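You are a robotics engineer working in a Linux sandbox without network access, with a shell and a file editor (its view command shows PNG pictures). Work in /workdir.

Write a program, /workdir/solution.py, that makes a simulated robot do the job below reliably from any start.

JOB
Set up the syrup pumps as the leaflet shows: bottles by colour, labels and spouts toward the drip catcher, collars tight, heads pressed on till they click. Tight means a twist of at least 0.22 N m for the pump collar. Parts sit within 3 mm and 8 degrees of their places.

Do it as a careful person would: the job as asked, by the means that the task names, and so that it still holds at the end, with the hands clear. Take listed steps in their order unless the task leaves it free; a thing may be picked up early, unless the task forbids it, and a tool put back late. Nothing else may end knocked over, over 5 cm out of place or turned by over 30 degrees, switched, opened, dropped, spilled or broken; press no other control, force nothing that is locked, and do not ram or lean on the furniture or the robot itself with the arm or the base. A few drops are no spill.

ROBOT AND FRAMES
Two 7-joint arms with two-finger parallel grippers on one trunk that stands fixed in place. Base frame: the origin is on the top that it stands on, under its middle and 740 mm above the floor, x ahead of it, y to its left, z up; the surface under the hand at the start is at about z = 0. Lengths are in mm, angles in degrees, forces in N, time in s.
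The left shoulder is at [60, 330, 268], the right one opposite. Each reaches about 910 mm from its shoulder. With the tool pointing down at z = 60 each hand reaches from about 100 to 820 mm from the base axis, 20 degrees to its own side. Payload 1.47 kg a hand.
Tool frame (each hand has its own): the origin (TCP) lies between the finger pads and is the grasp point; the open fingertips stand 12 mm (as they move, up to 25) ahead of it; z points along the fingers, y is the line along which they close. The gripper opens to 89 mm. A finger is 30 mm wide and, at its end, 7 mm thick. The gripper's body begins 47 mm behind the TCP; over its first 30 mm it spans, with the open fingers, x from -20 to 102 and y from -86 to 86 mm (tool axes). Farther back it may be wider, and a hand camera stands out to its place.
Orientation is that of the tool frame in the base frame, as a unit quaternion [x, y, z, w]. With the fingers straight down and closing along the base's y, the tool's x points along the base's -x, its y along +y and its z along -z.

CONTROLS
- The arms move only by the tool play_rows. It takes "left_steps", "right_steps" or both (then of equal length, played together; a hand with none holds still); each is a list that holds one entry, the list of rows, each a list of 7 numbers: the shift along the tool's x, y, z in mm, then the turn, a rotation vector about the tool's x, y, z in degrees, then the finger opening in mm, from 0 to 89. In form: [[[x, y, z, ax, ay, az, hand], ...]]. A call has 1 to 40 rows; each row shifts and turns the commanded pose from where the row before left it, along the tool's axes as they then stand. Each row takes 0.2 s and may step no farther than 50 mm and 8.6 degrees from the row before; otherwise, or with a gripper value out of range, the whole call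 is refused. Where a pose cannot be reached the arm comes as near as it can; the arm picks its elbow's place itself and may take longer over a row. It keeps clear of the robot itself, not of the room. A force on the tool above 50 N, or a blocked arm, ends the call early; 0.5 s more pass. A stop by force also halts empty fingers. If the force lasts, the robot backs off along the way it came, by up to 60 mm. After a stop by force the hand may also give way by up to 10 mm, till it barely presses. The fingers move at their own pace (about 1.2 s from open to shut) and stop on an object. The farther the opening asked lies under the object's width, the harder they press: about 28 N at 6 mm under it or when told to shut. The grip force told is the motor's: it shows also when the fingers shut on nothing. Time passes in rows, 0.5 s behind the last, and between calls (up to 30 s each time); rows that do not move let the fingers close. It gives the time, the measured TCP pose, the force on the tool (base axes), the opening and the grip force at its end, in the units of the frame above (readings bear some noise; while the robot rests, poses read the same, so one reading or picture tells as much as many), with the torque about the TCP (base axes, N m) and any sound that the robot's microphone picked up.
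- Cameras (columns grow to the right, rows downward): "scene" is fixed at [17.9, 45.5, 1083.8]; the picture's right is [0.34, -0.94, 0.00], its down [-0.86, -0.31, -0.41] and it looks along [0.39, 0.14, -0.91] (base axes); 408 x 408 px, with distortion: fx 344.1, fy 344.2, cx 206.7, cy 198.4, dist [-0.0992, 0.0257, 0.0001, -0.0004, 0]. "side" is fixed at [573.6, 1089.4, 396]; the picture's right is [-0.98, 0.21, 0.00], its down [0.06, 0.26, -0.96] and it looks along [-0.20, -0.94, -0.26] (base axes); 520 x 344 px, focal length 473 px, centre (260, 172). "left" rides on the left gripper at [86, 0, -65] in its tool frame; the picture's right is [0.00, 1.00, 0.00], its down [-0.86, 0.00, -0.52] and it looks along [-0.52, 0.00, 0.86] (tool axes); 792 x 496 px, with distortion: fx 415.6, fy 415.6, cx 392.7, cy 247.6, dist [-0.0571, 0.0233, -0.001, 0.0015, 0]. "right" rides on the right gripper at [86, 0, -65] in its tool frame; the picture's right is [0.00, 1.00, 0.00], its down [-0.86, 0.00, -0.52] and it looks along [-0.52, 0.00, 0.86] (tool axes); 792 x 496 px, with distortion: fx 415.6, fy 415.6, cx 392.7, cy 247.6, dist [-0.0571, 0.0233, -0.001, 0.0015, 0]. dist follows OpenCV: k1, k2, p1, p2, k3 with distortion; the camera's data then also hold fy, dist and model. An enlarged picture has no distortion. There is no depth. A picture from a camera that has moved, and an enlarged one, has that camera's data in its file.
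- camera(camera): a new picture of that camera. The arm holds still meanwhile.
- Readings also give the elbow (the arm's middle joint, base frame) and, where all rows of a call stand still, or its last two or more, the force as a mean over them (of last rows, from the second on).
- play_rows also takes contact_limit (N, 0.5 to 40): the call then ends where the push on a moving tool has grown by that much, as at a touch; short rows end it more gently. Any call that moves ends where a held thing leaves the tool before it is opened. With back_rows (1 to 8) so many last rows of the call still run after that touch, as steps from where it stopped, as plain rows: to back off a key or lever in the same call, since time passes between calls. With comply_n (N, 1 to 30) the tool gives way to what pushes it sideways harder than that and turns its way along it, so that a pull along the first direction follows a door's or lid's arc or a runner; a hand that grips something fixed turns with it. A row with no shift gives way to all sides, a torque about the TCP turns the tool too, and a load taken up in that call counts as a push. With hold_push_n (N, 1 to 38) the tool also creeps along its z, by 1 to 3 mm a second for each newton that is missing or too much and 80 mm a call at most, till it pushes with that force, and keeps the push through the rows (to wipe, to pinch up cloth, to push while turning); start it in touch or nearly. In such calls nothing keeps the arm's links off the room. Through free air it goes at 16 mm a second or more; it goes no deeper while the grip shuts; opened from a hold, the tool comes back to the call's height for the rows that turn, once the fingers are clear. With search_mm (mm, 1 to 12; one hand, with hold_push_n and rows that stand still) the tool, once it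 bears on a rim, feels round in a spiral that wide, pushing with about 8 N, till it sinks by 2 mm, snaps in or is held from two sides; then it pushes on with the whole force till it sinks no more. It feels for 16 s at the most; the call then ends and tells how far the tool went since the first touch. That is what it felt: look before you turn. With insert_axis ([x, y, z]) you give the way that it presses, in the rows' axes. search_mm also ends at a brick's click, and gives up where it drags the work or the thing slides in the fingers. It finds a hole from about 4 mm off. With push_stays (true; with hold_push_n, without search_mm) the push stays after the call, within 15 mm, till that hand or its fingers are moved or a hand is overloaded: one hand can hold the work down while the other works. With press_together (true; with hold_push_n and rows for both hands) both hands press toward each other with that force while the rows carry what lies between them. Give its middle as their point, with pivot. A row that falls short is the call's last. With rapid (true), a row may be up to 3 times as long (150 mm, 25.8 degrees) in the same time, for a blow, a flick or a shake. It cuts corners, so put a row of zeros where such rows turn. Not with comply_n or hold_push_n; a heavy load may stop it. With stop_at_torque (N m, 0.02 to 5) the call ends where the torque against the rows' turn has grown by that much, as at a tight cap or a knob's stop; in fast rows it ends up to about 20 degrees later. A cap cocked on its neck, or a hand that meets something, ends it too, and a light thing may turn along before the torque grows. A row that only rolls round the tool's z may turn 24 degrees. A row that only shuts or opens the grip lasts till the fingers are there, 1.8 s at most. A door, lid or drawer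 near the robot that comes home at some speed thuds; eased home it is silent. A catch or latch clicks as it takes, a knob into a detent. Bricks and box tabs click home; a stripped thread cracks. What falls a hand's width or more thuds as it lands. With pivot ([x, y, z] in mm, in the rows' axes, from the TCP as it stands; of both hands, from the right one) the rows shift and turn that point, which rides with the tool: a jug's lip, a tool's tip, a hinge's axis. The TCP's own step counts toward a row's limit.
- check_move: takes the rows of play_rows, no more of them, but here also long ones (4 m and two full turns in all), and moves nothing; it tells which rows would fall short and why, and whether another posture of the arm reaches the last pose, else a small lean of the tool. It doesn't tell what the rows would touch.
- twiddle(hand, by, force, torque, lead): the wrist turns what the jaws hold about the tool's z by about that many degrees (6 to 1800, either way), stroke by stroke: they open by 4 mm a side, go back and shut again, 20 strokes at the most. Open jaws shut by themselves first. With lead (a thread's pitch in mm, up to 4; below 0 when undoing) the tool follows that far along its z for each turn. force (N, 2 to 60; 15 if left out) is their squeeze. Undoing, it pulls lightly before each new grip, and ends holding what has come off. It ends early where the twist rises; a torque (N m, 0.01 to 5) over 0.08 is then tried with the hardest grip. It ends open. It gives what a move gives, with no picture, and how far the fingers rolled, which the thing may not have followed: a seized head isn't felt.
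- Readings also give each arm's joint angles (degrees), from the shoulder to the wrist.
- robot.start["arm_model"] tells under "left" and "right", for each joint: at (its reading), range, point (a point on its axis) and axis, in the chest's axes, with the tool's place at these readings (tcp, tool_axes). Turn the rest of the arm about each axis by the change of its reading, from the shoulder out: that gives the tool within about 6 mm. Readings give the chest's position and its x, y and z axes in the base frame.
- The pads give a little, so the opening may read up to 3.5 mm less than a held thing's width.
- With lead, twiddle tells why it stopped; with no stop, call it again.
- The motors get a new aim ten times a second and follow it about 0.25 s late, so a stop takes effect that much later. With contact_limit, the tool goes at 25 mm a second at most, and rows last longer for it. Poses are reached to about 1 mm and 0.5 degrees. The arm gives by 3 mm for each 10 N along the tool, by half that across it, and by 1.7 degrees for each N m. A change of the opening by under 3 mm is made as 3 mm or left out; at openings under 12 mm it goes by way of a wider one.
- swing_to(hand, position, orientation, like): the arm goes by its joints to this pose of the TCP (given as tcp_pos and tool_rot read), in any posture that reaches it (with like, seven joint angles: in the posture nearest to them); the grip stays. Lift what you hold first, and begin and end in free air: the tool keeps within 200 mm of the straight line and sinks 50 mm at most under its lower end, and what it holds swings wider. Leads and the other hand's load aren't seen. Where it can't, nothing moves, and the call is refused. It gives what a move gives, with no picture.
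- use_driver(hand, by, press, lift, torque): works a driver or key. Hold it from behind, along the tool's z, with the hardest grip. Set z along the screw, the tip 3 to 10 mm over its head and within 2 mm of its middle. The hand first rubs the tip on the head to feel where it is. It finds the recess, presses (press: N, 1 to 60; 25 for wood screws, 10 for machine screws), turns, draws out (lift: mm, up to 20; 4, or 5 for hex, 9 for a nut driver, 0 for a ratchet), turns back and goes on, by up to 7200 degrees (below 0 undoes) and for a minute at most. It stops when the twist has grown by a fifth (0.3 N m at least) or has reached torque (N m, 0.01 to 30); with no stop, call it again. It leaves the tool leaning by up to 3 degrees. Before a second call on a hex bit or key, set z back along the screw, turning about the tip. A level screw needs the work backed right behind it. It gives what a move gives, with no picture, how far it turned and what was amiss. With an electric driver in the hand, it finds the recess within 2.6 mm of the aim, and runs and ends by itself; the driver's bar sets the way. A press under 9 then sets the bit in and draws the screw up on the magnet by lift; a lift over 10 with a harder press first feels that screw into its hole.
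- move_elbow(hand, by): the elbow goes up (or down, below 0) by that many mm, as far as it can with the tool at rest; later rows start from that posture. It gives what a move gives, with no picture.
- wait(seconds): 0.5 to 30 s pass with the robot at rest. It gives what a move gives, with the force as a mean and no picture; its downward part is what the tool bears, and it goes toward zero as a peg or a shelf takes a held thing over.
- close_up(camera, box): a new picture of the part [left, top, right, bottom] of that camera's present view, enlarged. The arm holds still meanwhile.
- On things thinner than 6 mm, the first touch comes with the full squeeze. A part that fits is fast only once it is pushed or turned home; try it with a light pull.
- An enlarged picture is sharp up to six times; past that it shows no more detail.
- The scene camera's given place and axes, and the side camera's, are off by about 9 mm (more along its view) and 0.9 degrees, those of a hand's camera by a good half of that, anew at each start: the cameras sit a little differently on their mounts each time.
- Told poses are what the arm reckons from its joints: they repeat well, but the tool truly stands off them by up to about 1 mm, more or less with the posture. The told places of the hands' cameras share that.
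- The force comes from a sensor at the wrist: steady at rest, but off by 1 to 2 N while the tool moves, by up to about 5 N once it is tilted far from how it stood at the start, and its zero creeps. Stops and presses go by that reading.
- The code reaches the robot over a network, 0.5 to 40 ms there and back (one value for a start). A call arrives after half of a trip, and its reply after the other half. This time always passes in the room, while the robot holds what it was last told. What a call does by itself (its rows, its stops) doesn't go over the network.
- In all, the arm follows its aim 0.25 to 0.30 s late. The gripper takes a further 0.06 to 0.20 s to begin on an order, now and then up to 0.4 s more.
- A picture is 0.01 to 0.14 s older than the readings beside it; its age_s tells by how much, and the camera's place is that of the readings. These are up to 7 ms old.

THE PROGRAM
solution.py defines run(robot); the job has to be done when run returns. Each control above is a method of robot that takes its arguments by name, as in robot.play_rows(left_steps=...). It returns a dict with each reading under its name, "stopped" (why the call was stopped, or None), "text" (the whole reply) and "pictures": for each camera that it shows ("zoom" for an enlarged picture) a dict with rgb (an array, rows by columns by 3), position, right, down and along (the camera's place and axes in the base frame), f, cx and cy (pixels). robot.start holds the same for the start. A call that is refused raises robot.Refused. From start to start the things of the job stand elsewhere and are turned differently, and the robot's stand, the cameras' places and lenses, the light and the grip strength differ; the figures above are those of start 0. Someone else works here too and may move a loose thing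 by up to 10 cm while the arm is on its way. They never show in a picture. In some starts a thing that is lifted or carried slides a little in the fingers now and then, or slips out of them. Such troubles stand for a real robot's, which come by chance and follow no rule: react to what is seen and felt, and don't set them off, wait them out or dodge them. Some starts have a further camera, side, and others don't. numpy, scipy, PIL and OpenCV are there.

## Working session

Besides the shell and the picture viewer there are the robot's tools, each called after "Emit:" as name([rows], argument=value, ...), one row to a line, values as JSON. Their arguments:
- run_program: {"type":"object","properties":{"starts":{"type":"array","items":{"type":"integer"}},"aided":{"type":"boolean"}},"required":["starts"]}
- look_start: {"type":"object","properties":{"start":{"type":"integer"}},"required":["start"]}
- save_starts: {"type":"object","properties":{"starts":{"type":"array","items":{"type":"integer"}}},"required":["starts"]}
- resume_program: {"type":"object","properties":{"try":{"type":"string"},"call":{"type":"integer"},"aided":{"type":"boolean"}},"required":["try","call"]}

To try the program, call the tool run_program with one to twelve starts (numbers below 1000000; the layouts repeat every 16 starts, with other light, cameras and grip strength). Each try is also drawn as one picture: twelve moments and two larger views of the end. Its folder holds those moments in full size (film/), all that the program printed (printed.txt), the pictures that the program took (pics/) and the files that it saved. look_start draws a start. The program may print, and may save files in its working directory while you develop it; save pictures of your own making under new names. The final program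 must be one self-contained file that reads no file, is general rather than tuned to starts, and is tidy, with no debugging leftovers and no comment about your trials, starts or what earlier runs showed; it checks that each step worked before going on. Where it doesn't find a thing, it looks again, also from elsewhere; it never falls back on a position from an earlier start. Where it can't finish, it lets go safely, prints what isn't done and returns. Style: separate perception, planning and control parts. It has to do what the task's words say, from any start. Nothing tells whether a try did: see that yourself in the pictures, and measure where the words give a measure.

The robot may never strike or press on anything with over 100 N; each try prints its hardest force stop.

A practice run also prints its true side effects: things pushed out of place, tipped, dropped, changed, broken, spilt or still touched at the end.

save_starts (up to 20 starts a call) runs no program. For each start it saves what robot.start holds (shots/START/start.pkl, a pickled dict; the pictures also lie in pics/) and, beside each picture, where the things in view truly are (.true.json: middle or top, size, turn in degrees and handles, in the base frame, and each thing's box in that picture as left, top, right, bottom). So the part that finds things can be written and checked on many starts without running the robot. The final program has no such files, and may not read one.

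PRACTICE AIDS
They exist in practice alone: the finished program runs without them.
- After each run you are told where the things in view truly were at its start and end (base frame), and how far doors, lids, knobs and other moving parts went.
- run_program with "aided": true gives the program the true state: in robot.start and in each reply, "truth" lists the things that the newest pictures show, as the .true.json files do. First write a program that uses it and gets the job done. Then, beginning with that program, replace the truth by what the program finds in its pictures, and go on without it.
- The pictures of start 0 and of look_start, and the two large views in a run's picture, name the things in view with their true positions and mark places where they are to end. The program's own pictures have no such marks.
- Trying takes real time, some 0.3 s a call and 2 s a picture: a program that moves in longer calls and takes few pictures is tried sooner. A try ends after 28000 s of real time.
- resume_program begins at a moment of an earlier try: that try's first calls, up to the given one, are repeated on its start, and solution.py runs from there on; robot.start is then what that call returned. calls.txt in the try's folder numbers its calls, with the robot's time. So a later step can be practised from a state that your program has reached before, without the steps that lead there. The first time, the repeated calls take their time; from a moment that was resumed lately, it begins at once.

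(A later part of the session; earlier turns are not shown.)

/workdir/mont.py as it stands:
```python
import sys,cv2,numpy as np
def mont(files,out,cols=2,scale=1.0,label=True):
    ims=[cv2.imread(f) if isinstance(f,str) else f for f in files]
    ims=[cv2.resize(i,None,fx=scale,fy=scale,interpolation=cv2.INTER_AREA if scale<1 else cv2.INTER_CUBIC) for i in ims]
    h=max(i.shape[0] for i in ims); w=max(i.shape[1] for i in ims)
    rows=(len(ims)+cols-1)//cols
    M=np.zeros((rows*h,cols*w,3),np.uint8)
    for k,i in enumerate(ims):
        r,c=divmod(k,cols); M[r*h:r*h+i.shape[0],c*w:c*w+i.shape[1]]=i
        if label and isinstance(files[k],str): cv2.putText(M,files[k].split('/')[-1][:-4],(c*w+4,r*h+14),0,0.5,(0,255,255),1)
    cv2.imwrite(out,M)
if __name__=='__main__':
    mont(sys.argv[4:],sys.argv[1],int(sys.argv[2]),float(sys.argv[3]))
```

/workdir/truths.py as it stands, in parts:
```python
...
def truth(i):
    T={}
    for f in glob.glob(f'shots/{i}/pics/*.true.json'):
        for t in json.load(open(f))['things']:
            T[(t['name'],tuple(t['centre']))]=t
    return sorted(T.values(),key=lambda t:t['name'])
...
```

```bash
cd /workdir && cat src/c_vision.py
```

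```text
# =============================================================================
# Perception: pictures, and fitting a model's edges to them
# =============================================================================

def camera_pose(picture):
    axes = np.c_[picture["right"], picture["down"], picture["along"]]
    pose = np.eye(4)
    pose[:3, :3], pose[:3, 3] = Rotation.from_matrix(axes).as_matrix(), picture["position"]
    return pose


@dataclass(eq=False)
class Mount:
    """How a camera truly sits, as a correction to its told pose."""
    error: np.ndarray = field(default_factory=lambda: np.zeros(6))


class View:
    """A picture with its camera, and the things known to stand in its way."""

    def __init__(self, picture, mount, in_the_way=()):
        self.rgb, self.told, self.mount = picture["rgb"], camera_pose(picture), mount
        self.in_the_way = list(in_the_way)
        self.focal = np.array([picture["f"], picture.get("fy", picture["f"])])
        self.centre = np.array([picture["cx"], picture["cy"]])
        self.dist = np.array(picture.get("dist", np.zeros(5)), float)
        self.size = np.array(self.rgb.shape[1::-1])

    @property
    def pose(self):
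        return self.told @ twist(*self.mount.error)

    @property
    def eye(self):
        return self.pose[:3, 3]

    @property
    def tones(self):
        """The picture on a scale on which its grain is about the same in dark and light."""
        return 16 * np.sqrt(self.rgb.astype(np.float32) + 6)

    def project(self, points):
        local = mapped(inverse(self.pose), points)
        x, y = np.moveaxis(np.clip(local[..., :2] / np.maximum(local[..., 2:], 1e-3), -3, 3), -1, 0)
        k1, k2, p1, p2, k3 = self.dist
        square = x * x + y * y
        gain = 1 + square * (k1 + square * (k2 + square * k3))
        bent = [x * gain + 2 * p1 * x * y + p2 * (square + 2 * x * x),
                y * gain + 2 * p2 * x * y + p1 * (square + 2 * y * y)]
        return np.stack(bent, -1) * self.focal + self.centre

    def rays(self, pixels):
        matrix = np.array([[self.focal[0], 0, self.centre[0]], [0, self.focal[1], self.centre[1]], [0, 0, 1]])
        flat = cv2.undistortPoints(np.asarray(pixels, float).reshape(-1, 1, 2), matrix, self.dist)[:, 0]
        return np.c_[flat, np.ones(len(flat))] @ self.pose[:3, :3].T

    def on_level(self, pixels, z):
        rays = self.rays(pixels)
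        return self.eye + rays * (z - self.eye[2]) / np.minimum(rays[:, 2:], -1e-3)

    def holds(self, pixels, margin=3):
        return ((pixels > margin) & (pixels < self.size - 1 - margin)).all(-1)

    def sees(self, points, things=()):
        """Which of the points are in the picture and hidden by none of the things."""
        seen = self.holds(self.project(points))
        for thing in (*things, *self.in_the_way):
            seen[seen] = ~hidden_by(thing, points[seen], self.eye)
        return seen


def hidden_by(thing, points, eye):
    """Follows the lines of sight from the points to the eye; tells which run into the thing."""
    to_local = inverse(thing.pose)
    points, eye = mapped(to_local, points), mapped(to_local, eye)
    ways, ends = unit(eye - points), length(eye - points, axis=1)
    nearest = np.sum((thing.shape.middle - points) * ways, axis=1)
    miss = length(points + ways * nearest[:, None] - thing.shape.middle, axis=1)
    gone, ends = np.maximum(nearest - thing.shape.radius, 0.0), np.minimum(ends, nearest + thing.shape.radius)
    hidden = np.zeros(len(points), bool)
    going = np.flatnonzero((miss < thing.shape.radius + 2) & (gone < ends))
    while len(going):
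        gap = thing.shape.distance(points[going] + ways[going] * gone[going, None])
        hidden[going] = gap < -0.3
        gone[going] += np.maximum(gap, 1.5)
        going = going[~hidden[going] & (gone[going] < ends[going])]
    return hidden


def read_pixels(image, pixels):
    """The image's values at pixel places of any array shape."""
    flat = pixels.reshape(-1, 2).astype(np.float32)
    padded = np.zeros((-(-len(flat) // 1024) * 1024 + 1024, 2), np.float32)
    padded[:len(flat)] = flat
    values = cv2.remap(image, padded.reshape(-1, 1024, 2), None, cv2.INTER_LINEAR, borderMode=cv2.BORDER_REPLICATE)
    return values.reshape(-1, *image.shape[2:])[:len(flat)].reshape(*pixels.shape[:-1], *image.shape[2:])


class Outline:
    """The visible edge samples of a thing in one view, and what the picture shows across them."""

    def __init__(self, view, thing, others=()):
        edges = thing.shape.edges(mapped(inverse(thing.pose), view.eye))
        edges = edges[view.sees(mapped(thing.pose, edges[:, :3]), [thing, *others])]
        self.view, self.local, self.signs = view, edges[:, :3], edges[:, 6]
        points, outward = mapped(thing.pose, self.local), edges[:, 3:6] @ thing.pose[:3, :3].T
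        self.pixels = view.project(points)
        along = unit(view.project(points + 0.1 * unit(np.cross(outward, view.eye - points))) - self.pixels)
        across = (view.project(points + 0.1 * outward) - self.pixels) * 10
        self.normals = unit(across - along * np.sum(across * along, 1, keepdims=True))
        self.scale = view.focal[0] / length(view.eye - thing.middle)

    def __len__(self):
        return len(self.local)

    def offsets(self, pose):
        """How far the samples move across their edges, in pixels, if the thing is at this pose."""
        return np.sum((self.view.project(mapped(pose, self.local)) - self.pixels) * self.normals, axis=1)

    def profiles(self, reach):
        """Offsets out to the reach, and how clear an edge (0 to 1) each sample has at each."""
        step = max(0.5, reach / 80)
        blur = max(1.0, step, min(0.2 * self.scale, 1.6)) / step
        count, spare = int(np.ceil(reach / step)), int(5 * blur)
        offsets = np.arange(-count - spare, count + spare + 1) * step
        along = self.normals[:, ::-1] * [1, -1] * np.clip(0.35 * self.scale, 0.7, 2.0)
        pixels = (self.pixels[:, None, None] + offsets[:, None, None] * self.normals[:, None, None]
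                  + np.arange(-2, 3)[:, None] * along[:, None, None])
        tones = read_pixels(self.view.tones, pixels).mean(2)
        slope = ndimage.gaussian_filter1d(tones, blur, axis=1, order=1) * blur * 2.5
        contrast = np.sqrt(np.mean(slope ** 2, axis=2))
        contrast *= slope.sum(2) * self.signs[:, None] >= 0
        contrast = np.maximum(contrast - 0.7 * ndimage.gaussian_filter1d(contrast, 4 * blur, axis=1), 0)
        clear = contrast / (contrast + 6) * self.view.holds(pixels[:, :, 2], 1)
        return offsets[spare:-spare], clear[:, spare:-spare]

    def nearest_edges(self, reach):
        """For each sample, the offset of the clearest edge within the reach, and how clear it is."""
        offsets, clear = self.profiles(reach + 1)
        peaks = (clear[:, 1:-1] >= clear[:, :-2]) & (clear[:, 1:-1] > clear[:, 2:])
        liking = peaks * clear[:, 1:-1] * (1 - 0.35 * (offsets[1:-1] / (reach + 1)) ** 2)
        rows, best = np.arange(len(self)), liking.argmax(1) + 1
        before, here, after = (clear[rows, best + side] / (1 - clear[rows, best + side]) for side in (-1, 0, 1))
        part = 0.5 * (before - after) / np.minimum(before - 2 * here + after, -1e-6)
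        found = liking.max(1) > 0
        return np.where(found, offsets[best] + part * (offsets[1] - offsets[0]), 0), clear[rows, best] * found


@dataclass
class Match:
    """Where a thing was found, the share of its edge samples that show there, and their number."""
    pose: np.ndarray
    share: float
    count: int

    def good(self, share=0.55, count=20):
        return self.share >= share and self.count >= count


SCATTER = 2 * qmc.Sobol(6, seed=0).random(8192) - 1
CLEAR_EDGE = 0.3


class Fitter:
    """Moves a thing in the axes of a frame till its edges lie on those in the views."""

    def __init__(self, thing, views, others=(), axes=None):
        self.thing, self.views, self.others = thing, views, [other for other in others if other is not thing]
        self.axes = thing.pose if axes is None else axes
        self.held = inverse(self.axes) @ thing.pose
        self.change = np.zeros(6)

    def pose(self, change):
        return self.axes @ twist(*change) @ self.held

    def outlines(self):
        moved = self.thing.at(self.pose(self.change))
        return [outline for view in self.views if len(outline := Outline(view, moved, self.others))]

    def slopes(self, outline):
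        return np.stack([outline.offsets(self.pose(self.change + 0.1 * axis)) * 10 for axis in np.eye(6)], 1)

    def search(self, spread):
        """Jumps to the best of many changes scattered within the spread."""
        free = np.count_nonzero(spread)
        count = {1: 128, 2: 1024, 3: 4096}.get(free, 8192)
        changes = np.zeros((count, 6))
        changes[1:, spread > 0] = SCATTER[1:count, :free] * spread[spread > 0]
        scores = -0.01 * np.sum((changes / np.maximum(spread, 1e-6)) ** 2, axis=1)
        for outline in self.outlines():
            moves = (self.slopes(outline) @ changes.T).astype(np.float32)
            offsets, clear = outline.profiles(np.abs(moves).max() + 1)
            step = offsets[1] - offsets[0]
            gap = 1.7 * moves.std() / count ** (1 / free) / step
            clear = ndimage.maximum_filter1d(clear, 2 * int(0.7 * gap) + 1, axis=1)
            clear = ndimage.gaussian_filter1d(clear, max(0.5 * gap, 0.5), axis=1)
            scores += np.take_along_axis(clear, np.rint((moves - offsets[0]) / step).astype(int), 1).sum(0)
        self.change = self.change + changes[scores.argmax()]

    def settle(self, slack, reach):
        """One robust least-squares step toward the nearest edges; slack is how far each axis may be off."""
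        slopes, misses, weights = [np.zeros((0, 6))], [np.zeros(0)], [np.zeros(0)]
        for outline in self.outlines():
            within = max(1.5, reach * outline.scale)
            offsets, clear = outline.nearest_edges(within)
            slopes.append(self.slopes(outline) / within)
            misses.append(offsets / within)
            weights.append(clear * (clear > CLEAR_EDGE / 2))
        slopes, misses, weights = np.vstack(slopes), np.concatenate(misses), np.concatenate(weights)
        stiffness, step = 1 / np.maximum(slack, 1e-4) ** 2, np.zeros(6)
        for _ in range(8):
            trust = weights / (1 + ((misses - slopes @ step) / 0.35) ** 2)
            step = np.linalg.solve(slopes.T * trust @ slopes + np.diag(stiffness),
                                   slopes.T * trust @ misses - stiffness * self.change)
        self.change = self.change + step

    def match(self):
        shown = [np.zeros(0, bool)]
        for outline in self.outlines():
            within = max(1.2, 0.5 * outline.scale)
            offsets, clear = outline.nearest_edges(within)
            shown.append((clear > CLEAR_EDGE) & (np.abs(offsets) < within))
        shown = np.concatenate(shown)
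        return Match(self.pose(self.change), float(shown.sum() / max(len(shown), 1)), len(shown))


def fit(thing, views, spread, slack=(0,) * 6, others=(), axes=None):
    """Finds the thing within the spread (three shifts, three turns) of its pose; it may also give by the slack."""
    fitter, spread = Fitter(thing, views, others, axes), np.array(spread, float)
    if spread.any():
        for share in (1.0, 0.3) if spread[:3].max() < 8 else (1.0, 0.35, 0.12):
            fitter.search(spread * share)
    for reach in (1.0, 0.6, 0.4):
        fitter.settle(np.maximum(spread, slack), reach)
    return fitter.match()


def calibrate(mount, views, caddy, others=()):
    """Finds the mount's error from several views of the caddy; returns the caddy's match."""
    seen_at = [fit(caddy, [view], (16, 16, 0, 0, 0, 4), (0, 0, 12, 1.5, 1.5, 0), others) for view in views]
    pairs = [(view, found.pose) for view, found in zip(views, seen_at) if found.good(0.45, 60)]
    if len(pairs) < 3:
        return Match(caddy.pose, 0.0, 0)
    guess = np.r_[mount.error, caddy.pose[:2, 3], 0.0, yaw_of(caddy.pose)]
    expected = np.array([6, 6, 8, 1, 1, 1, 1e4, 1e4, 1, 1e4])
    for reach in (1.5, 2.5, 1.5):
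        outlines = [Outline(view, caddy.at(pose), others) for view, pose in pairs]
        edges = [outline.nearest_edges(reach) for outline in outlines]

        def misses(values):
            mount.error = values[:6]
            pose = upright(*values[6:])
            return np.concatenate([(outline.offsets(pose) - offsets) * clear
                                   for outline, (offsets, clear) in zip(outlines, edges)] + [values / expected])

        guess = least_squares(misses, guess, loss="soft_l1", f_scale=0.3).x
        mount.error = guess[:6]
        pairs = [(view, upright(*guess[6:])) for view, _ in pairs]
    return Fitter(caddy.at(upright(*guess[6:])), [view for view, _ in pairs], others).match()
```

```bash
cd /workdir && cat src/e_plan.py src/f_control.py src/z_debug.py dev.py
```

```text
# =============================================================================
# Planning: grasps, places to look from, and routes between them
# =============================================================================

SHOULDERS = {"left": np.array([60.0, 330.0, 268.0]), "right": np.array([60.0, -330.0, 268.0])}
FINGERS_DOWN = twist(about_y=180)
WRIST_BEHIND, WRIST_ASIDE, ARM_LONGEST, ARM_SHORTEST = 247.0, 76.0, 640.0, 185.0
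ROW_SHIFT, ROW_TURN = 42.0, 8.2
ROBOT = [Thing("post", POST, np.eye(4)), Thing("mast", MAST, twist(-5, 0, 105, about_y=-13)),
         *(Thing("arm", ARM_FOOT, upright(*shoulder[:2])) for shoulder in SHOULDERS.values())]


def tool_pose(point, azimuth, lean=0.0):
    """The tool with its camera looking toward the azimuth and its fingers leaning that way."""
    return upright(*point, azimuth) @ twist(about_y=-lean) @ FINGERS_DOWN


def azimuth_and_lean(tool):
    """The tool's turn about the upright, and the rotation vector that then tips it."""
    axis = np.cross(-UP, tool[:3, 2])
    lean = unit(axis) * np.degrees(np.arctan2(length(axis), -tool[2, 2]))
    return yaw_of(twist(0, 0, 0, *-lean) @ tool @ FINGERS_DOWN), lean


def wrist_of(side, tool):
    return tool[:3, 3] - WRIST_BEHIND * tool[:3, 2] - SHOULDERS[side]


def stretch(side, tool):
    """The distance from the shoulder to the wrist joint."""
    wrist = wrist_of(side, tool)
    return length(wrist - WRIST_ASIDE * unit(wrist - tool[:3, 2] * (wrist @ tool[:3, 2])))


def roll_of(side, tool):
    """The last joint's angle, counted so that the ends of its range lie near 0 and 360."""
    outward = direction(heading(wrist_of(side, tool))) @ tool[:3, :3]
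    return np.degrees(np.arctan2(outward[1], -outward[0])) * -1 % 360


def in_reach(side, tool, spare_roll=22.0):
    return (ARM_SHORTEST < stretch(side, tool) < ARM_LONGEST
            and spare_roll < roll_of(side, tool) < 360 - spare_roll)


def highest(side, tool, wanted):
    """The wanted height for this pose, or the nearest lower one that the arm reaches."""
    for z in np.arange(wanted, 60.0, -5.0):
        if stretch(side, raised(tool, z - tool[2, 3])) < ARM_LONGEST:
            return z
    return tool[2, 3]


GRIPPERS = {}


def gripper(opening):
    opening = int(round(opening))
    if opening not in GRIPPERS:
        GRIPPERS[opening] = Shape(finger_solids(opening) + PALM + CAMERA_MOUNT)
    return GRIPPERS[opening]


def gap(mover, others, enough):
    """The least distance from a thing to the others, counted up to enough."""
    least, middle = enough, mover.middle
    for other in others:
        if other.distance(middle[None])[0] - mover.shape.radius > least:
            continue
        pair = (mover, other) if other.shape.radius > 110 else (other, mover)
        points = mapped(pair[0].pose, pair[0].shape.points)
        points = points[length(points - pair[1].middle, axis=1) < pair[1].shape.radius + least]
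        if len(points):
            least = min(least, pair[1].distance(points).min())
    return least


def clearance(tools, opening, others, load=None, enough=30.0):
    """The least gap of the gripper, and of a load posed in the tool's frame, over these poses."""
    least = enough
    for tool in tools:
        least = gap(Thing("gripper", gripper(opening), tool), others, least)
        if load is not None:
            carried = load.at(tool @ load.pose)
            least = gap(carried, others, least)
        if least < -5:
            break
    return least


def line(start, goal, shift=ROW_SHIFT, turn=ROW_TURN):
    """Poses, a row apart, straight from the start to the goal."""
    step = untwist(inverse(start) @ goal)
    count = max(1, int(np.ceil(max(length(step[:3]) / shift, length(step[3:]) / turn))))
    return [start @ twist(*step * (index + 1) / count) for index in range(count)]


def sweep(side, start, goal, height, bulge, timing):
    """Poses that rise, go round the shoulder at the height, and sink to the goal.

    The hand turns during the part of the way that timing gives, in the sense that keeps its last joint in range.
    """
    shoulder = SHOULDERS[side][:2]
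    ends = [pose[:2, 3] - shoulder for pose in (start, goal)]
    radii, bearing = [length(end) for end in ends], heading(ends[0])
    swing = heading(ends[1]) - bearing
    (azimuth, lean), (last_azimuth, last_lean) = azimuth_and_lean(start), azimuth_and_lean(goal)
    turn = roll_of(side, goal) - roll_of(side, start) + swing
    turn += wrapped(last_azimuth - azimuth - turn)
    way = abs(np.radians(swing)) * max(radii) + abs(radii[1] - radii[0]) + 2 * abs(bulge)
    turning = np.hypot(turn, length(last_lean - lean)) / (timing[1] - timing[0])
    count = max(1, int(np.ceil(max(way / ROW_SHIFT, turning / (ROW_TURN - 0.4)))))
    level = []
    for share in np.linspace(0, 1, count + 1):
        turned = np.clip((share - timing[0]) / (timing[1] - timing[0]), 0, 1)
        radius = radii[0] + share * (radii[1] - radii[0]) + bulge * np.sin(np.pi * share)
        pose = twist(0, 0, 0, *(lean + turned * (last_lean - lean))) @ tool_pose((0, 0, 0), azimuth + turned * turn)
        pose[:2, 3] = shoulder + radius * direction(bearing + share * swing)[:2]
        wanted = max(height, start[2, 3] + share * (goal[2, 3] - start[2, 3]))
        pose[2, 3] = wanted
        level.append(raised(pose, highest(side, pose, wanted) - wanted))
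    corners = [start, *level, goal]
    return [pose for first, second in itertools.pairwise(corners) if not np.allclose(first, second, atol=1e-3)
            for pose in line(first, second)]


def route(side, start, goal, opening, others, load=None):
    """The plainest way from pose to pose that keeps clear of the others, and how clear it keeps."""
    hanging = fingertips_ahead(opening) if load is None else mapped(load.pose, load.shape.points)[:, 2].max()
    wanted = min(22.0, *(clearance([end], opening, others, load) - 1 for end in (start, goal)))
    lowest = min(start[2, 3], goal[2, 3])
    heights = sorted({max(lowest, hanging + over) for over in (75, 165, 225, 300)})
    best = (None, -np.inf)
    for bulge, timing, height in itertools.product((0, -70, 70, 140, -140), ((0, 1), (0.5, 1), (0, 0.5)), heights):
        poses = sweep(side, start, goal, height, bulge, timing) or [goal]
        if all(in_reach(side, pose, 8.0) for pose in poses[:-1]):
            kept = clearance(poses, opening, others, load, wanted)
            if kept > best[1]:
                best = (poses, kept)
            if kept >= wanted:
                break
    return best


@dataclass(frozen=True)
class Hold:
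    """How a kind of part is taken."""
    width: float            # between the pads
    tips_z: float           # height on the part down to which the fingertips reach
    spare: float            # the opening exceeds the width by this on the way in
    squeeze: float          # and lies under it by this to hold
    turns: tuple            # azimuths against the part's yaw
    leans: tuple
    lift: float             # how far the part is drawn out
    round: bool = False


ANY_TURN = tuple(range(0, 360, 15))
HOLDS = {
    "catcher": Hold(50, CATCHER_TOP - 6.0, 16, 9, (0, 180), (0,), 60),
    "bottle": Hold(50, 74, 20, 9, (0, 90, 180, 270), (0, -12, 12, -24, 24), 45),
    "body": Hold(10, 131, 22, 10, ANY_TURN, (0, -12, 12, -24, 24), 122, round=True),
    "collar": Hold(36.5, 7, 16, 9, ANY_TURN, (0, -12, 12, -24, 24), 60, round=True),
    "spring": Hold(20.5, 8, 16, 4, ANY_TURN, (0, -12, 12, -24, 24, -34, 34), 60, round=True),
    "head": Hold(32, 11, 16, 9, (90, 270, 60, 120, 240, 300), (0, -12, 12, -24, 24), 60),
}


def grasp_pose(thing, turn, lean):
    """The tool's pose to hold the thing, which stands upright."""
    hold, slant = HOLDS[thing.name], np.radians(abs(lean))
    lower_corner = 6 * np.cos(slant) + 15 * np.sin(slant)
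    pinch = hold.tips_z + max(6.0, lower_corner - 3)
    return thing.pose @ tool_pose((0, 0, pinch), turn, lean) @ twist(z=6 - fingertips_ahead(hold.width))


def drawn_out(name, tool, by):
    """The tool moved back from a grasp: upward with tall parts, else along its own axis."""
    return raised(tool, by) if name in ("bottle", "body") else tool @ twist(z=-by)


@dataclass
class Plan:
    """A way to move a part: the hand, the grasp, and the part's turn at its place."""
    side: str
    turn: float
    lean: float
    place: np.ndarray
    cost: float


def tightness(gap_left):
    return 60 * np.exp(-gap_left / 5)


def pick_cost(side, thing, turn, lean, others):
    hold, tool = HOLDS[thing.name], grasp_pose(thing, turn, lean)
    way = [drawn_out(thing.name, tool, by) for by in (0, 25, 50, max(hold.lift, 70))]
    if not all(in_reach(side, pose) for pose in (way[0], way[-1])):
        return None
    kept = clearance(way, hold.width + hold.spare, others, enough=25.0)
    if kept < 1 or gap(Thing("palm", gripper(hold.width + hold.spare), tool), [thing], 5.0) < 0:
        return None
    return tightness(kept) + 0.5 * abs(lean) + 0.15 * max(stretch(side, way[-1]) - 590, 0)


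def place_cost(side, thing, turn, lean, others, rise):
    """What it costs to hold the thing so at its place, the thing's pose; None if that can't be done."""
    tool = grasp_pose(thing, turn, lean)
    way = [raised(tool, by) for by in (0, 30, rise)]
    if not all(in_reach(side, pose, 30.0) for pose in (way[0], way[-1])):
        return None
    kept = clearance(way, HOLDS[thing.name].width + 8, others, enough=20.0)
    if kept < 1:
        return None
    return tightness(kept) + 0.15 * max(stretch(side, way[-1]) - 570, 0) + 0.1 * max(260 - stretch(side, tool), 0)


def plans(thing, places, rise, others, near_place, side_costs):
    """The ways to take the thing to one of these poses, best first."""
    hold, found = HOLDS[thing.name], []
    for side, lean in itertools.product(side_costs, hold.leans):
        if abs(lean) > 0 and any(plan.cost < 0.5 * abs(lean) for plan in found):
            continue
        picks = {turn: cost for turn in hold.turns if (cost := pick_cost(side, thing, turn, lean, others)) is not None}
        ends = {}
        for turn, place in itertools.product(picks, places):
            key = round(wrapped(yaw_of(place) + turn))
            if key not in ends:
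                ends[key] = place_cost(side, thing.at(place), turn, lean, near_place, rise)
            if ends[key] is not None:
                rolls = [roll_of(side, grasp_pose(thing.at(pose), turn, lean)) for pose in (thing.pose, place)]
                cost = side_costs[side] + picks[turn] + ends[key] + 0.02 * abs(rolls[1] - rolls[0])
                found.append(Plan(side, turn, lean, place, cost + 0.01 * abs(rolls[0] - 180)))
    return sorted(found, key=lambda plan: plan.cost)


# =============================================================================
# Control: one hand with its camera
# =============================================================================

class Setback(Exception):
    """A step did not come off."""


class Hand:
    """Moves one arm. Rows add to the commanded pose, so that pose is kept here as the aim."""

    def __init__(self, robot, side):
        self.robot, self.side, self.mount = robot, side, Mount()
        self.reply = robot.start
        self.aim, self.asked = self.pose, float(np.clip(self.opening, 0, 89))
        picture = robot.start["pictures"][side]
        self.camera, self.lens = inverse(self.pose) @ camera_pose(picture), picture

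    def _reading(self, name):
        return np.array(self.reply[f"{self.side}_{name}"], float)

    @property
    def pose(self):
        pose = np.eye(4)
        pose[:3, :3], pose[:3, 3] = Rotation.from_quat(self._reading("tool_rot")).as_matrix(), self._reading("tcp_pos")
        return pose

    @property
    def opening(self):
        return float(self._reading("opening"))

    @property
    def force(self):
        return self._reading("ft_force")

    @property
    def torque(self):
        return self._reading("ft_torque")

    def _rows(self, poses, start):
        return [[*map(float, untwist(inverse(first) @ second)), self.asked]
                for first, second in itertools.pairwise([start, *poses])]

    def _play(self, rows, **options):
        self.reply = self.robot.play_rows(**{f"{self.side}_steps": [rows]}, **options)
        LOG(self, rows, options)
        return self.reply["stopped"]

    @property
    def fell_short(self):
        return any("out of reach" in key for key in self.reply)

    def can_follow(self, poses):
        """Asks the robot whether the arm gets through these poses."""
        rows = self._rows(poses[(len(poses) - 1) % (stride := -(-len(poses) // 40))::stride], self.aim)
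        try:
            return "every row is in reach" in self.robot.check_move(**{f"{self.side}_steps": [rows]})["text"]
        except self.robot.Refused:
            return False

    def follow(self, poses, **options):
        """Goes through the poses, one to a row, and rests. Returns why it was stopped, or None."""
        poses = list(poses) + ([] if options else [poses[-1]])
        for first in range(0, len(poses), 40):
            part = poses[first:first + 40]
            stopped = self._play(self._rows(part, self.aim), **options)
            if stopped or self.fell_short or "hold_push_n" in options or "comply_n" in options:
                self.aim = self.pose
                return stopped or ("out of reach" if self.fell_short else None)
            self.aim = part[-1]
        if not options and length(self.force) < 8:
            self.aim = self.aim @ twist(*0.3 * untwist(inverse(self.aim) @ self.pose))
        return None

    def move(self, goal, pace=ROW_SHIFT):
        """Goes straight to the goal through free air."""
        if stopped := self.follow(line(self.aim, goal, pace)):
            raise Setback(f"the {self.side} arm was stopped: {stopped}")

    def feel(self, goal, limit, pace=5.0):
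        """Goes straight toward the goal till the push has grown by the limit; tells whether it did."""
        return bool(self.follow(line(self.aim, goal, pace), contact_limit=limit))

    def set_fingers(self, opening):
        self.asked = float(np.clip(opening, 0, 89))
        self._play([[0.0] * 6 + [self.asked]])

    def rest(self, seconds=0.5):
        self.reply = self.robot.wait(seconds=seconds)

    def view_from(self, tool):
        """What the camera would take in with the tool at this pose; the picture itself is not new."""
        view = View(self.lens, self.mount, [Thing("fingers", Shape(finger_solids(self.opening)), tool)])
        view.told = tool @ self.camera
        return view

    def look(self, points=None, margin=12.0):
        """A new picture, enlarged around the points if they are given."""
        size = np.array(self.lens["rgb"].shape[1::-1])
        if points is None:
            picture = self.robot.camera(camera=self.side)["pictures"][self.side]
        else:
            view = self.view_from(self.pose)
            pixels = view.project(points)
            spare = margin * view.focal[0] / length(view.eye - points, axis=1).min()
            low, high = np.clip(pixels.min(0) - spare, 0, size - 40), np.clip(pixels.max(0) + spare, 40, size)
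            low, high = np.minimum(low, high - 40), np.maximum(high, low + 40)
            picture = self.robot.close_up(camera=self.side, box=[*map(int, low), *map(int, high)])["pictures"]["zoom"]
        tool = camera_pose(picture) @ inverse(self.camera)
        view = View(picture, self.mount, self.view_from(tool).in_the_way)
        view.tool = tool
        KEEP(self, picture, view)
        return view


import pickle, time
_N = [0]
def LOG(hand, rows, options):
    r = hand.reply
    extra = {k: v for k, v in r.items() if not k.startswith(('left_', 'right_', 'chest', 'text', 'pictures', 'truth', 'time_s', 'left joints', 'right joints')) and v is not None}
    print(f"   {r['time_s']:.0f}s {hand.side[0]} {len(rows)}r {options or ''} at {hand.pose[:3,3].tolist()} F{hand.force.tolist()} T{hand.torque.tolist()} op {hand.opening}/{r[hand.side+'_gripper_force']} j7 {r[hand.side+'_joint angles'][6]:.0f}/{roll_of(hand.side,hand.pose):.0f} {extra or ''}")
def KEEP(hand, picture, view):
    _N[0] += 1
    view.number = _N[0]
    p = {k: v for k, v in picture.items() if k != 'rgb'}
    p.update(png=cv2.imencode('.png', picture['rgb'])[1], hand=hand.side, tool=view.tool, mount=hand.mount.error.copy(), opening=hand.opening)
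    pickle.dump(p, open(f'v{_N[0]:03d}.pkl', 'wb'))
    print(f'   picture v{_N[0]:03d}')
def TRUE(reply, name):
    return [(t['centre'], t['yaw'], t['tilt']) for t in reply.get('truth', []) if name in t['name']]
"offline helpers: loads the source parts into one namespace"
import glob,pickle,time,sys
for f in sorted(glob.glob('/workdir/src/[a-h]_*.py')): exec(compile(open(f).read(),f,'exec'))
from mont import mont
def L(f): return pickle.load(open(f,'rb'))
def draw(view,things,others=(),gamma=.7):
    im=(255*(view.rgb[...,::-1]/255)**gamma).astype(np.uint8).copy()
    for t in things:
        o=Outline(view,t,[x for x in others if x is not t])
        if not len(o): continue
        off,cl=o.nearest_edges(max(1.2,.5*o.scale))
        for u,c in zip(o.pixels,cl): cv2.circle(im,tuple((u*16).astype(int)),16,(0,255,255) if c>CLEAR_EDGE else (255,0,255),-1,cv2.LINE_AA,4)
    return im
def show(m): return f'{m.pose[:3,3].round(2)} yaw {yaw_of(m.pose):.2f} tilt {tilt_of(m.pose):.2f} share {m.share:.2f} n {m.count}'
def V(f,mount=None):
    p=L(f); p['rgb']=cv2.imdecode(p['png'],1)
    v=View(p,mount or Mount(p['mount']),[Thing('fingers',Shape(finger_solids(p['opening'])),p['tool'])]); v.tool=p['tool']; v.hand=p['hand']; return v
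def pics(run,nums,cols=2,scale=1.,gamma=.8):
    d=glob.glob(f'/workdir/runs/{run:03d}_*')[0]; ims=[]
    for n in nums:
        im=(255*(V(f'{d}/v{n:03d}.pkl').rgb[...,::-1]/255)**gamma).astype(np.uint8).copy(); cv2.putText(im,str(n),(5,28),0,1,(0,255,255),2); ims.append(im)
    mont(ims,'/workdir/v/m.png',cols,scale)
```

View /workdir/start0/pics/000_scene.png

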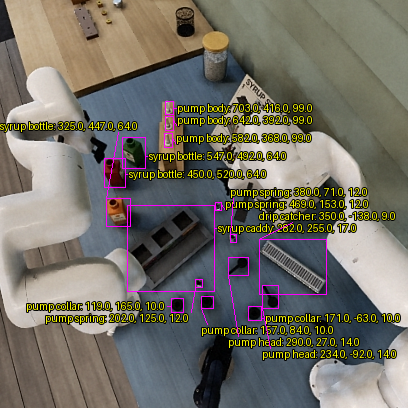

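```bash
cd /workdir && cat truths.py mont.py geo.py && python3 -c "
from truths import truth
for i in (3,):
    for t in truth(i): print(t)
" ; ls runs runs/004_start3 | head -80; cat solution.py | tail -40
```

```text
import json,pickle,glob,numpy as np
def truth(i):
    T={}
    for f in glob.glob(f'shots/{i}/pics/*.true.json'):
        for t in json.load(open(f))['things']:
            T[(t['name'],tuple(t['centre']))]=t
    return sorted(T.values(),key=lambda t:t['name'])
if __name__=='__main__':
  for i in range(16):
    s=pickle.load(open(f'shots/{i}/start.pkl','rb'))
    print('==',i,s['left_tcp_pos'],s['right_tcp_pos'],s['chest position'],list(s['pictures']), s['pictures']['scene']['position'])
    d={}
    for t in truth(i): d.setdefault(t['name'],[]).append('(%d,%d,%d|%d)'%(*t['centre'],t['yaw']))
    print('  '+'; '.join(k.split()[-1]+' '+' '.join(v) for k,v in d.items()))
import sys,cv2,numpy as np
def mont(files,out,cols=2,scale=1.0,label=True):
    ims=[cv2.imread(f) if isinstance(f,str) else f for f in files]
    ims=[cv2.resize(i,None,fx=scale,fy=scale,interpolation=cv2.INTER_AREA if scale<1 else cv2.INTER_CUBIC) for i in ims]
    h=max(i.shape[0] for i in ims); w=max(i.shape[1] for i in ims)
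    rows=(len(ims)+cols-1)//cols
    M=np.zeros((rows*h,cols*w,3),np.uint8)
    for k,i in enumerate(ims):
        r,c=divmod(k,cols); M[r*h:r*h+i.shape[0],c*w:c*w+i.shape[1]]=i
        if label and isinstance(files[k],str): cv2.putText(M,files[k].split('/')[-1][:-4],(c*w+4,r*h+14),0,0.5,(0,255,255),1)
    cv2.imwrite(out,M)
if __name__=='__main__':
    mont(sys.argv[4:],sys.argv[1],int(sys.argv[2]),float(sys.argv[3]))
import numpy as np, cv2, pickle, json
def load(i): return pickle.load(open(f'/workdir/shots/{i}/start.pkl','rb'))
def proj(p,P):
    P=np.asarray(P,float); d=P-np.array(p['position'])
    z=d@np.array(p['along']); x=d@np.array(p['right'])/z; y=d@np.array(p['down'])/z
    if 'dist' in p:
        k1,k2,p1,p2,k3=p['dist']; r2=x*x+y*y; g=1+k1*r2+k2*r2**2+k3*r2**3
        x,y=x*g+2*p1*x*y+p2*(r2+2*x*x), y*g+p1*(r2+2*y*y)+2*p2*x*y
    return np.stack([p['f']*x+p['cx'],p.get('fy',p['f'])*y+p['cy']],-1)
def top(p,x0=-150,x1=950,y0=-500,y1=800,s=0.6,z=0):
    X,Y=np.meshgrid(np.arange(x1,x0,-1/s),np.arange(y1,y0,-1/s),indexing='ij')
    uv=proj(p,np.stack([X,Y,X*0+z],-1)).astype(np.float32)
    return cv2.remap(p['rgb'],uv[...,0],uv[...,1],cv2.INTER_CUBIC)
{'name': 'drip catcher', 'centre': [325.0, -113.0, 9.0], 'size': [220.0, 50.0, 17.0], 'yaw': -135.0, 'tilt': 0, 'foot_top_z': [0.0, 17.0]}
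{'name': 'pump body', 'centre': [719.0, 392.0, 99.0], 'size': [27.0, 27.0, 163.0], 'yaw': -137.0, 'tilt': 0, 'foot_top_z': [17.0, 180.0], 'box': [255, 354, 298, 488]}
{'name': 'pump body', 'centre': [671.0, 348.0, 99.0], 'size': [27.0, 27.0, 163.0], 'yaw': -137.0, 'tilt': 0, 'foot_top_z': [17.0, 180.0], 'box': [218, 326, 256, 416]}
{'name': 'pump body', 'centre': [623.0, 304.0, 99.0], 'size': [27.0, 27.0, 163.0], 'yaw': -137.0, 'tilt': 0, 'foot_top_z': [17.0, 180.0], 'box': [144, 293, 210, 372]}
{'name': 'pump collar', 'centre': [195.0, 127.0, 10.0], 'size': [37.0, 37.0, 20.0], 'yaw': 101.0, 'tilt': 0, 'foot_top_z': [0.0, 20.0]}
{'name': 'pump collar', 'centre': [100.0, 133.0, 10.0], 'size': [37.0, 37.0, 20.0], 'yaw': -39.0, 'tilt': 0, 'foot_top_z': [0.0, 20.0]}
{'name': 'pump collar', 'centre': [116.0, 55.0, 10.0], 'size': [37.0, 37.0, 20.0], 'yaw': -85.0, 'tilt': 0, 'foot_top_z': [0.0, 20.0]}
{'name': 'pump head', 'centre': [282.0, 43.0, 14.0], 'size': [32.0, 72.0, 28.0], 'yaw': -151.0, 'tilt': 0, 'foot_top_z': [0.0, 28.0]}
{'name': 'pump head', 'centre': [204.0, -38.0, 14.0], 'size': [32.0, 72.0, 28.0], 'yaw': -170.0, 'tilt': 0, 'foot_top_z': [0.0, 28.0]}
{'name': 'pump spring', 'centre': [186.0, 228.0, 12.0], 'size': [21.0, 21.0, 24.0], 'yaw': 21.0, 'tilt': 0, 'foot_top_z': [0.0, 24.0]}
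{'name': 'pump spring', 'centre': [302.0, 250.0, 12.0], 'size': [21.0, 21.0, 24.0], 'yaw': 72.0, 'tilt': 0, 'foot_top_z': [0.0, 24.0]}
{'name': 'pump spring', 'centre': [35.0, 163.0, 12.0], 'size': [21.0, 21.0, 24.0], 'yaw': -126.0, 'tilt': 0, 'foot_top_z': [0.0, 24.0]}
{'name': 'syrup bottle', 'centre': [410.0, 453.0, 64.0], 'size': [50.0, 50.0, 128.0], 'yaw': -5.0, 'tilt': 0, 'foot_top_z': [0.0, 128.0], 'box': [264, 61, 352, 160]}
{'name': 'syrup bottle', 'centre': [715.0, 598.0, 64.0], 'size': [50.0, 50.0, 128.0], 'yaw': -125.0, 'tilt': 0, 'foot_top_z': [0.0, 128.0], 'box': [431, 325, 503, 440]}
{'name': 'syrup bottle', 'centre': [509.0, 386.0, 64.0], 'size': [50.0, 50.0, 128.0], 'yaw': -48.0, 'tilt': 0, 'foot_top_z': [0.0, 128.0], 'box': [194, 164, 298, 281]}
{'name': 'syrup caddy', 'centre': [444.0, 181.0, 17.0], 'size': [260.0, 145.0, 34.0], 'yaw': -156.0, 'tilt': 0, 'foot_top_z': [0.0, 34.0], 'box': [-4, -5, 191, 282]}
runs:
002_start3
003_start3
004_start3
005_start3
006_start3

runs/004_start3:
body0.pkl
body0.png
body0z.pkl
body0z.png
body1.pkl
body1.png
body1z.pkl
body1z.png
body2.pkl
body2.png
body2z.pkl
body2z.png
bot0.pkl
bot0.png
bot0z.pkl
bot0z.png
cad0.pkl
cad0.png
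cad0z.pkl
cad0z.png
cad1.pkl
cad1.png
cad1z.pkl
cad1z.png
cad2.pkl
cad2.png
cad2z.pkl
cad2z.png
cad3.pkl
cad3.png
cad3z.pkl
cad3z.png
cad4.pkl
cad4.png
cad4z.pkl
cad4z.png
cad5.pkl
cad5.png
cad5z.pkl
cad5z.png
calls.txt
cat0.pkl
cat0.png
cat0z.pkl
cat0z.png
cat1.pkl
cat1.png
cat1z.pkl
cat1z.png
col0.pkl
col0.png
col0z.pkl
col0z.png
col1.pkl
col1.png
col1z.pkl
col1z.png
film
film.png
head0.pkl
head0.png
head0z.pkl
head0z.png
head1.pkl
head1.png
head1z.pkl
head1z.png
pics
post0.pkl
post0.png
post0z.pkl
post0z.png
        rows=s.rows(h,np.array(p,float),R,op,step)
        if not kw: rows+=[[0,0,0,0,0,0,s.open[h]]]*2
        while rows:
            r=s.play(h,rows[:40],**kw); rows=rows[40:]
            if r['stopped']: break
        return r
    def grip(s,h,op):
        s.open[h]=op
        return s.play(h,[[0,0,0,0,0,0,op]])
    def shot(s,cam,name,box=None):
        r=s.r.camera(camera=cam) if box is None else s.r.close_up(camera=cam,box=[int(b) for b in box])
        p=dict(r['pictures'][cam if box is None else 'zoom'])
        if cam in('left','right'): p['tool']=s.pose(cam); p['hand']=cam
        cv2.imwrite(name+'.png',p['rgb'][...,::-1]); pickle.dump(p,open(name+'.pkl','wb'))
        return p
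    def look(s,h,target,az,dist,elev=59):
        "put the camera's axis on target; elev = the view's angle under the horizontal"
        R=down(az,59-elev); a=R@np.array([-0.5176,0,0.8556])
        return s.go(h,np.array(target)-a*dist-R@np.array([86,0,-65.]),R)
    def zoom(s,cam,name,k,c=(393,248)):
        return s.shot(cam,name,[c[0]-396/k,c[1]-248/k,c[0]+396/k,c[1]+248/k])
def run(robot):
    x=X(robot)
    x.go('left',[400,250,250],down(-60))
    def st(d,n=1,still=2,**kw):
        p0,R0=x.pose('left')
        r=x.note(robot.play_rows(left_steps=[[[*(np.array(d,float)/n).tolist(),89]]*n+[[0,0,0,0,0,0,89]]*still],**kw))
        p,R=x.pose('left'); print(d,n,still,'->',(R0.T@(p-p0)).round(1),Rot.from_matrix(R0.T@R).as_rotvec(degrees=True).round(2),r['time_s'],p)
    for i in range(3): st([0,0,0,0,0,0])
    for i in range(6): st([.3,0,0,0,0,0])
    for i in range(6): st([-.3,0,0,0,0,0])
    for i in range(4): st([0,.5,0,0,0,0])
    for i in range(4): st([0,-.5,0,0,0,0])
    for i in range(3): st([0,0,0,0,0,.2])
    st([40,0,0,0,0,0],1,0); st([0,0,0,0,0,0],1,0); st([-40,0,0,0,0,0],1,1); st([0,0,0,0,0,0],1,0)
    st([0,0,40,0,0,0],1,0); st([0,0,0,0,0,0],1,0); st([0,0,-40,0,0,0],1,0); st([0,0,0,0,0,0],1,0)
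    for i in range(4): st([0,0,10,0,0,0],2,0)
    print(robot.wait(seconds=.5)['text'])
    print(robot.check_move(left_steps=[[[0,0,-600,0,0,0,89]]]))
    print(robot.check_move(left_steps=[[[0,0,-60,0,0,0,89]]]))
```

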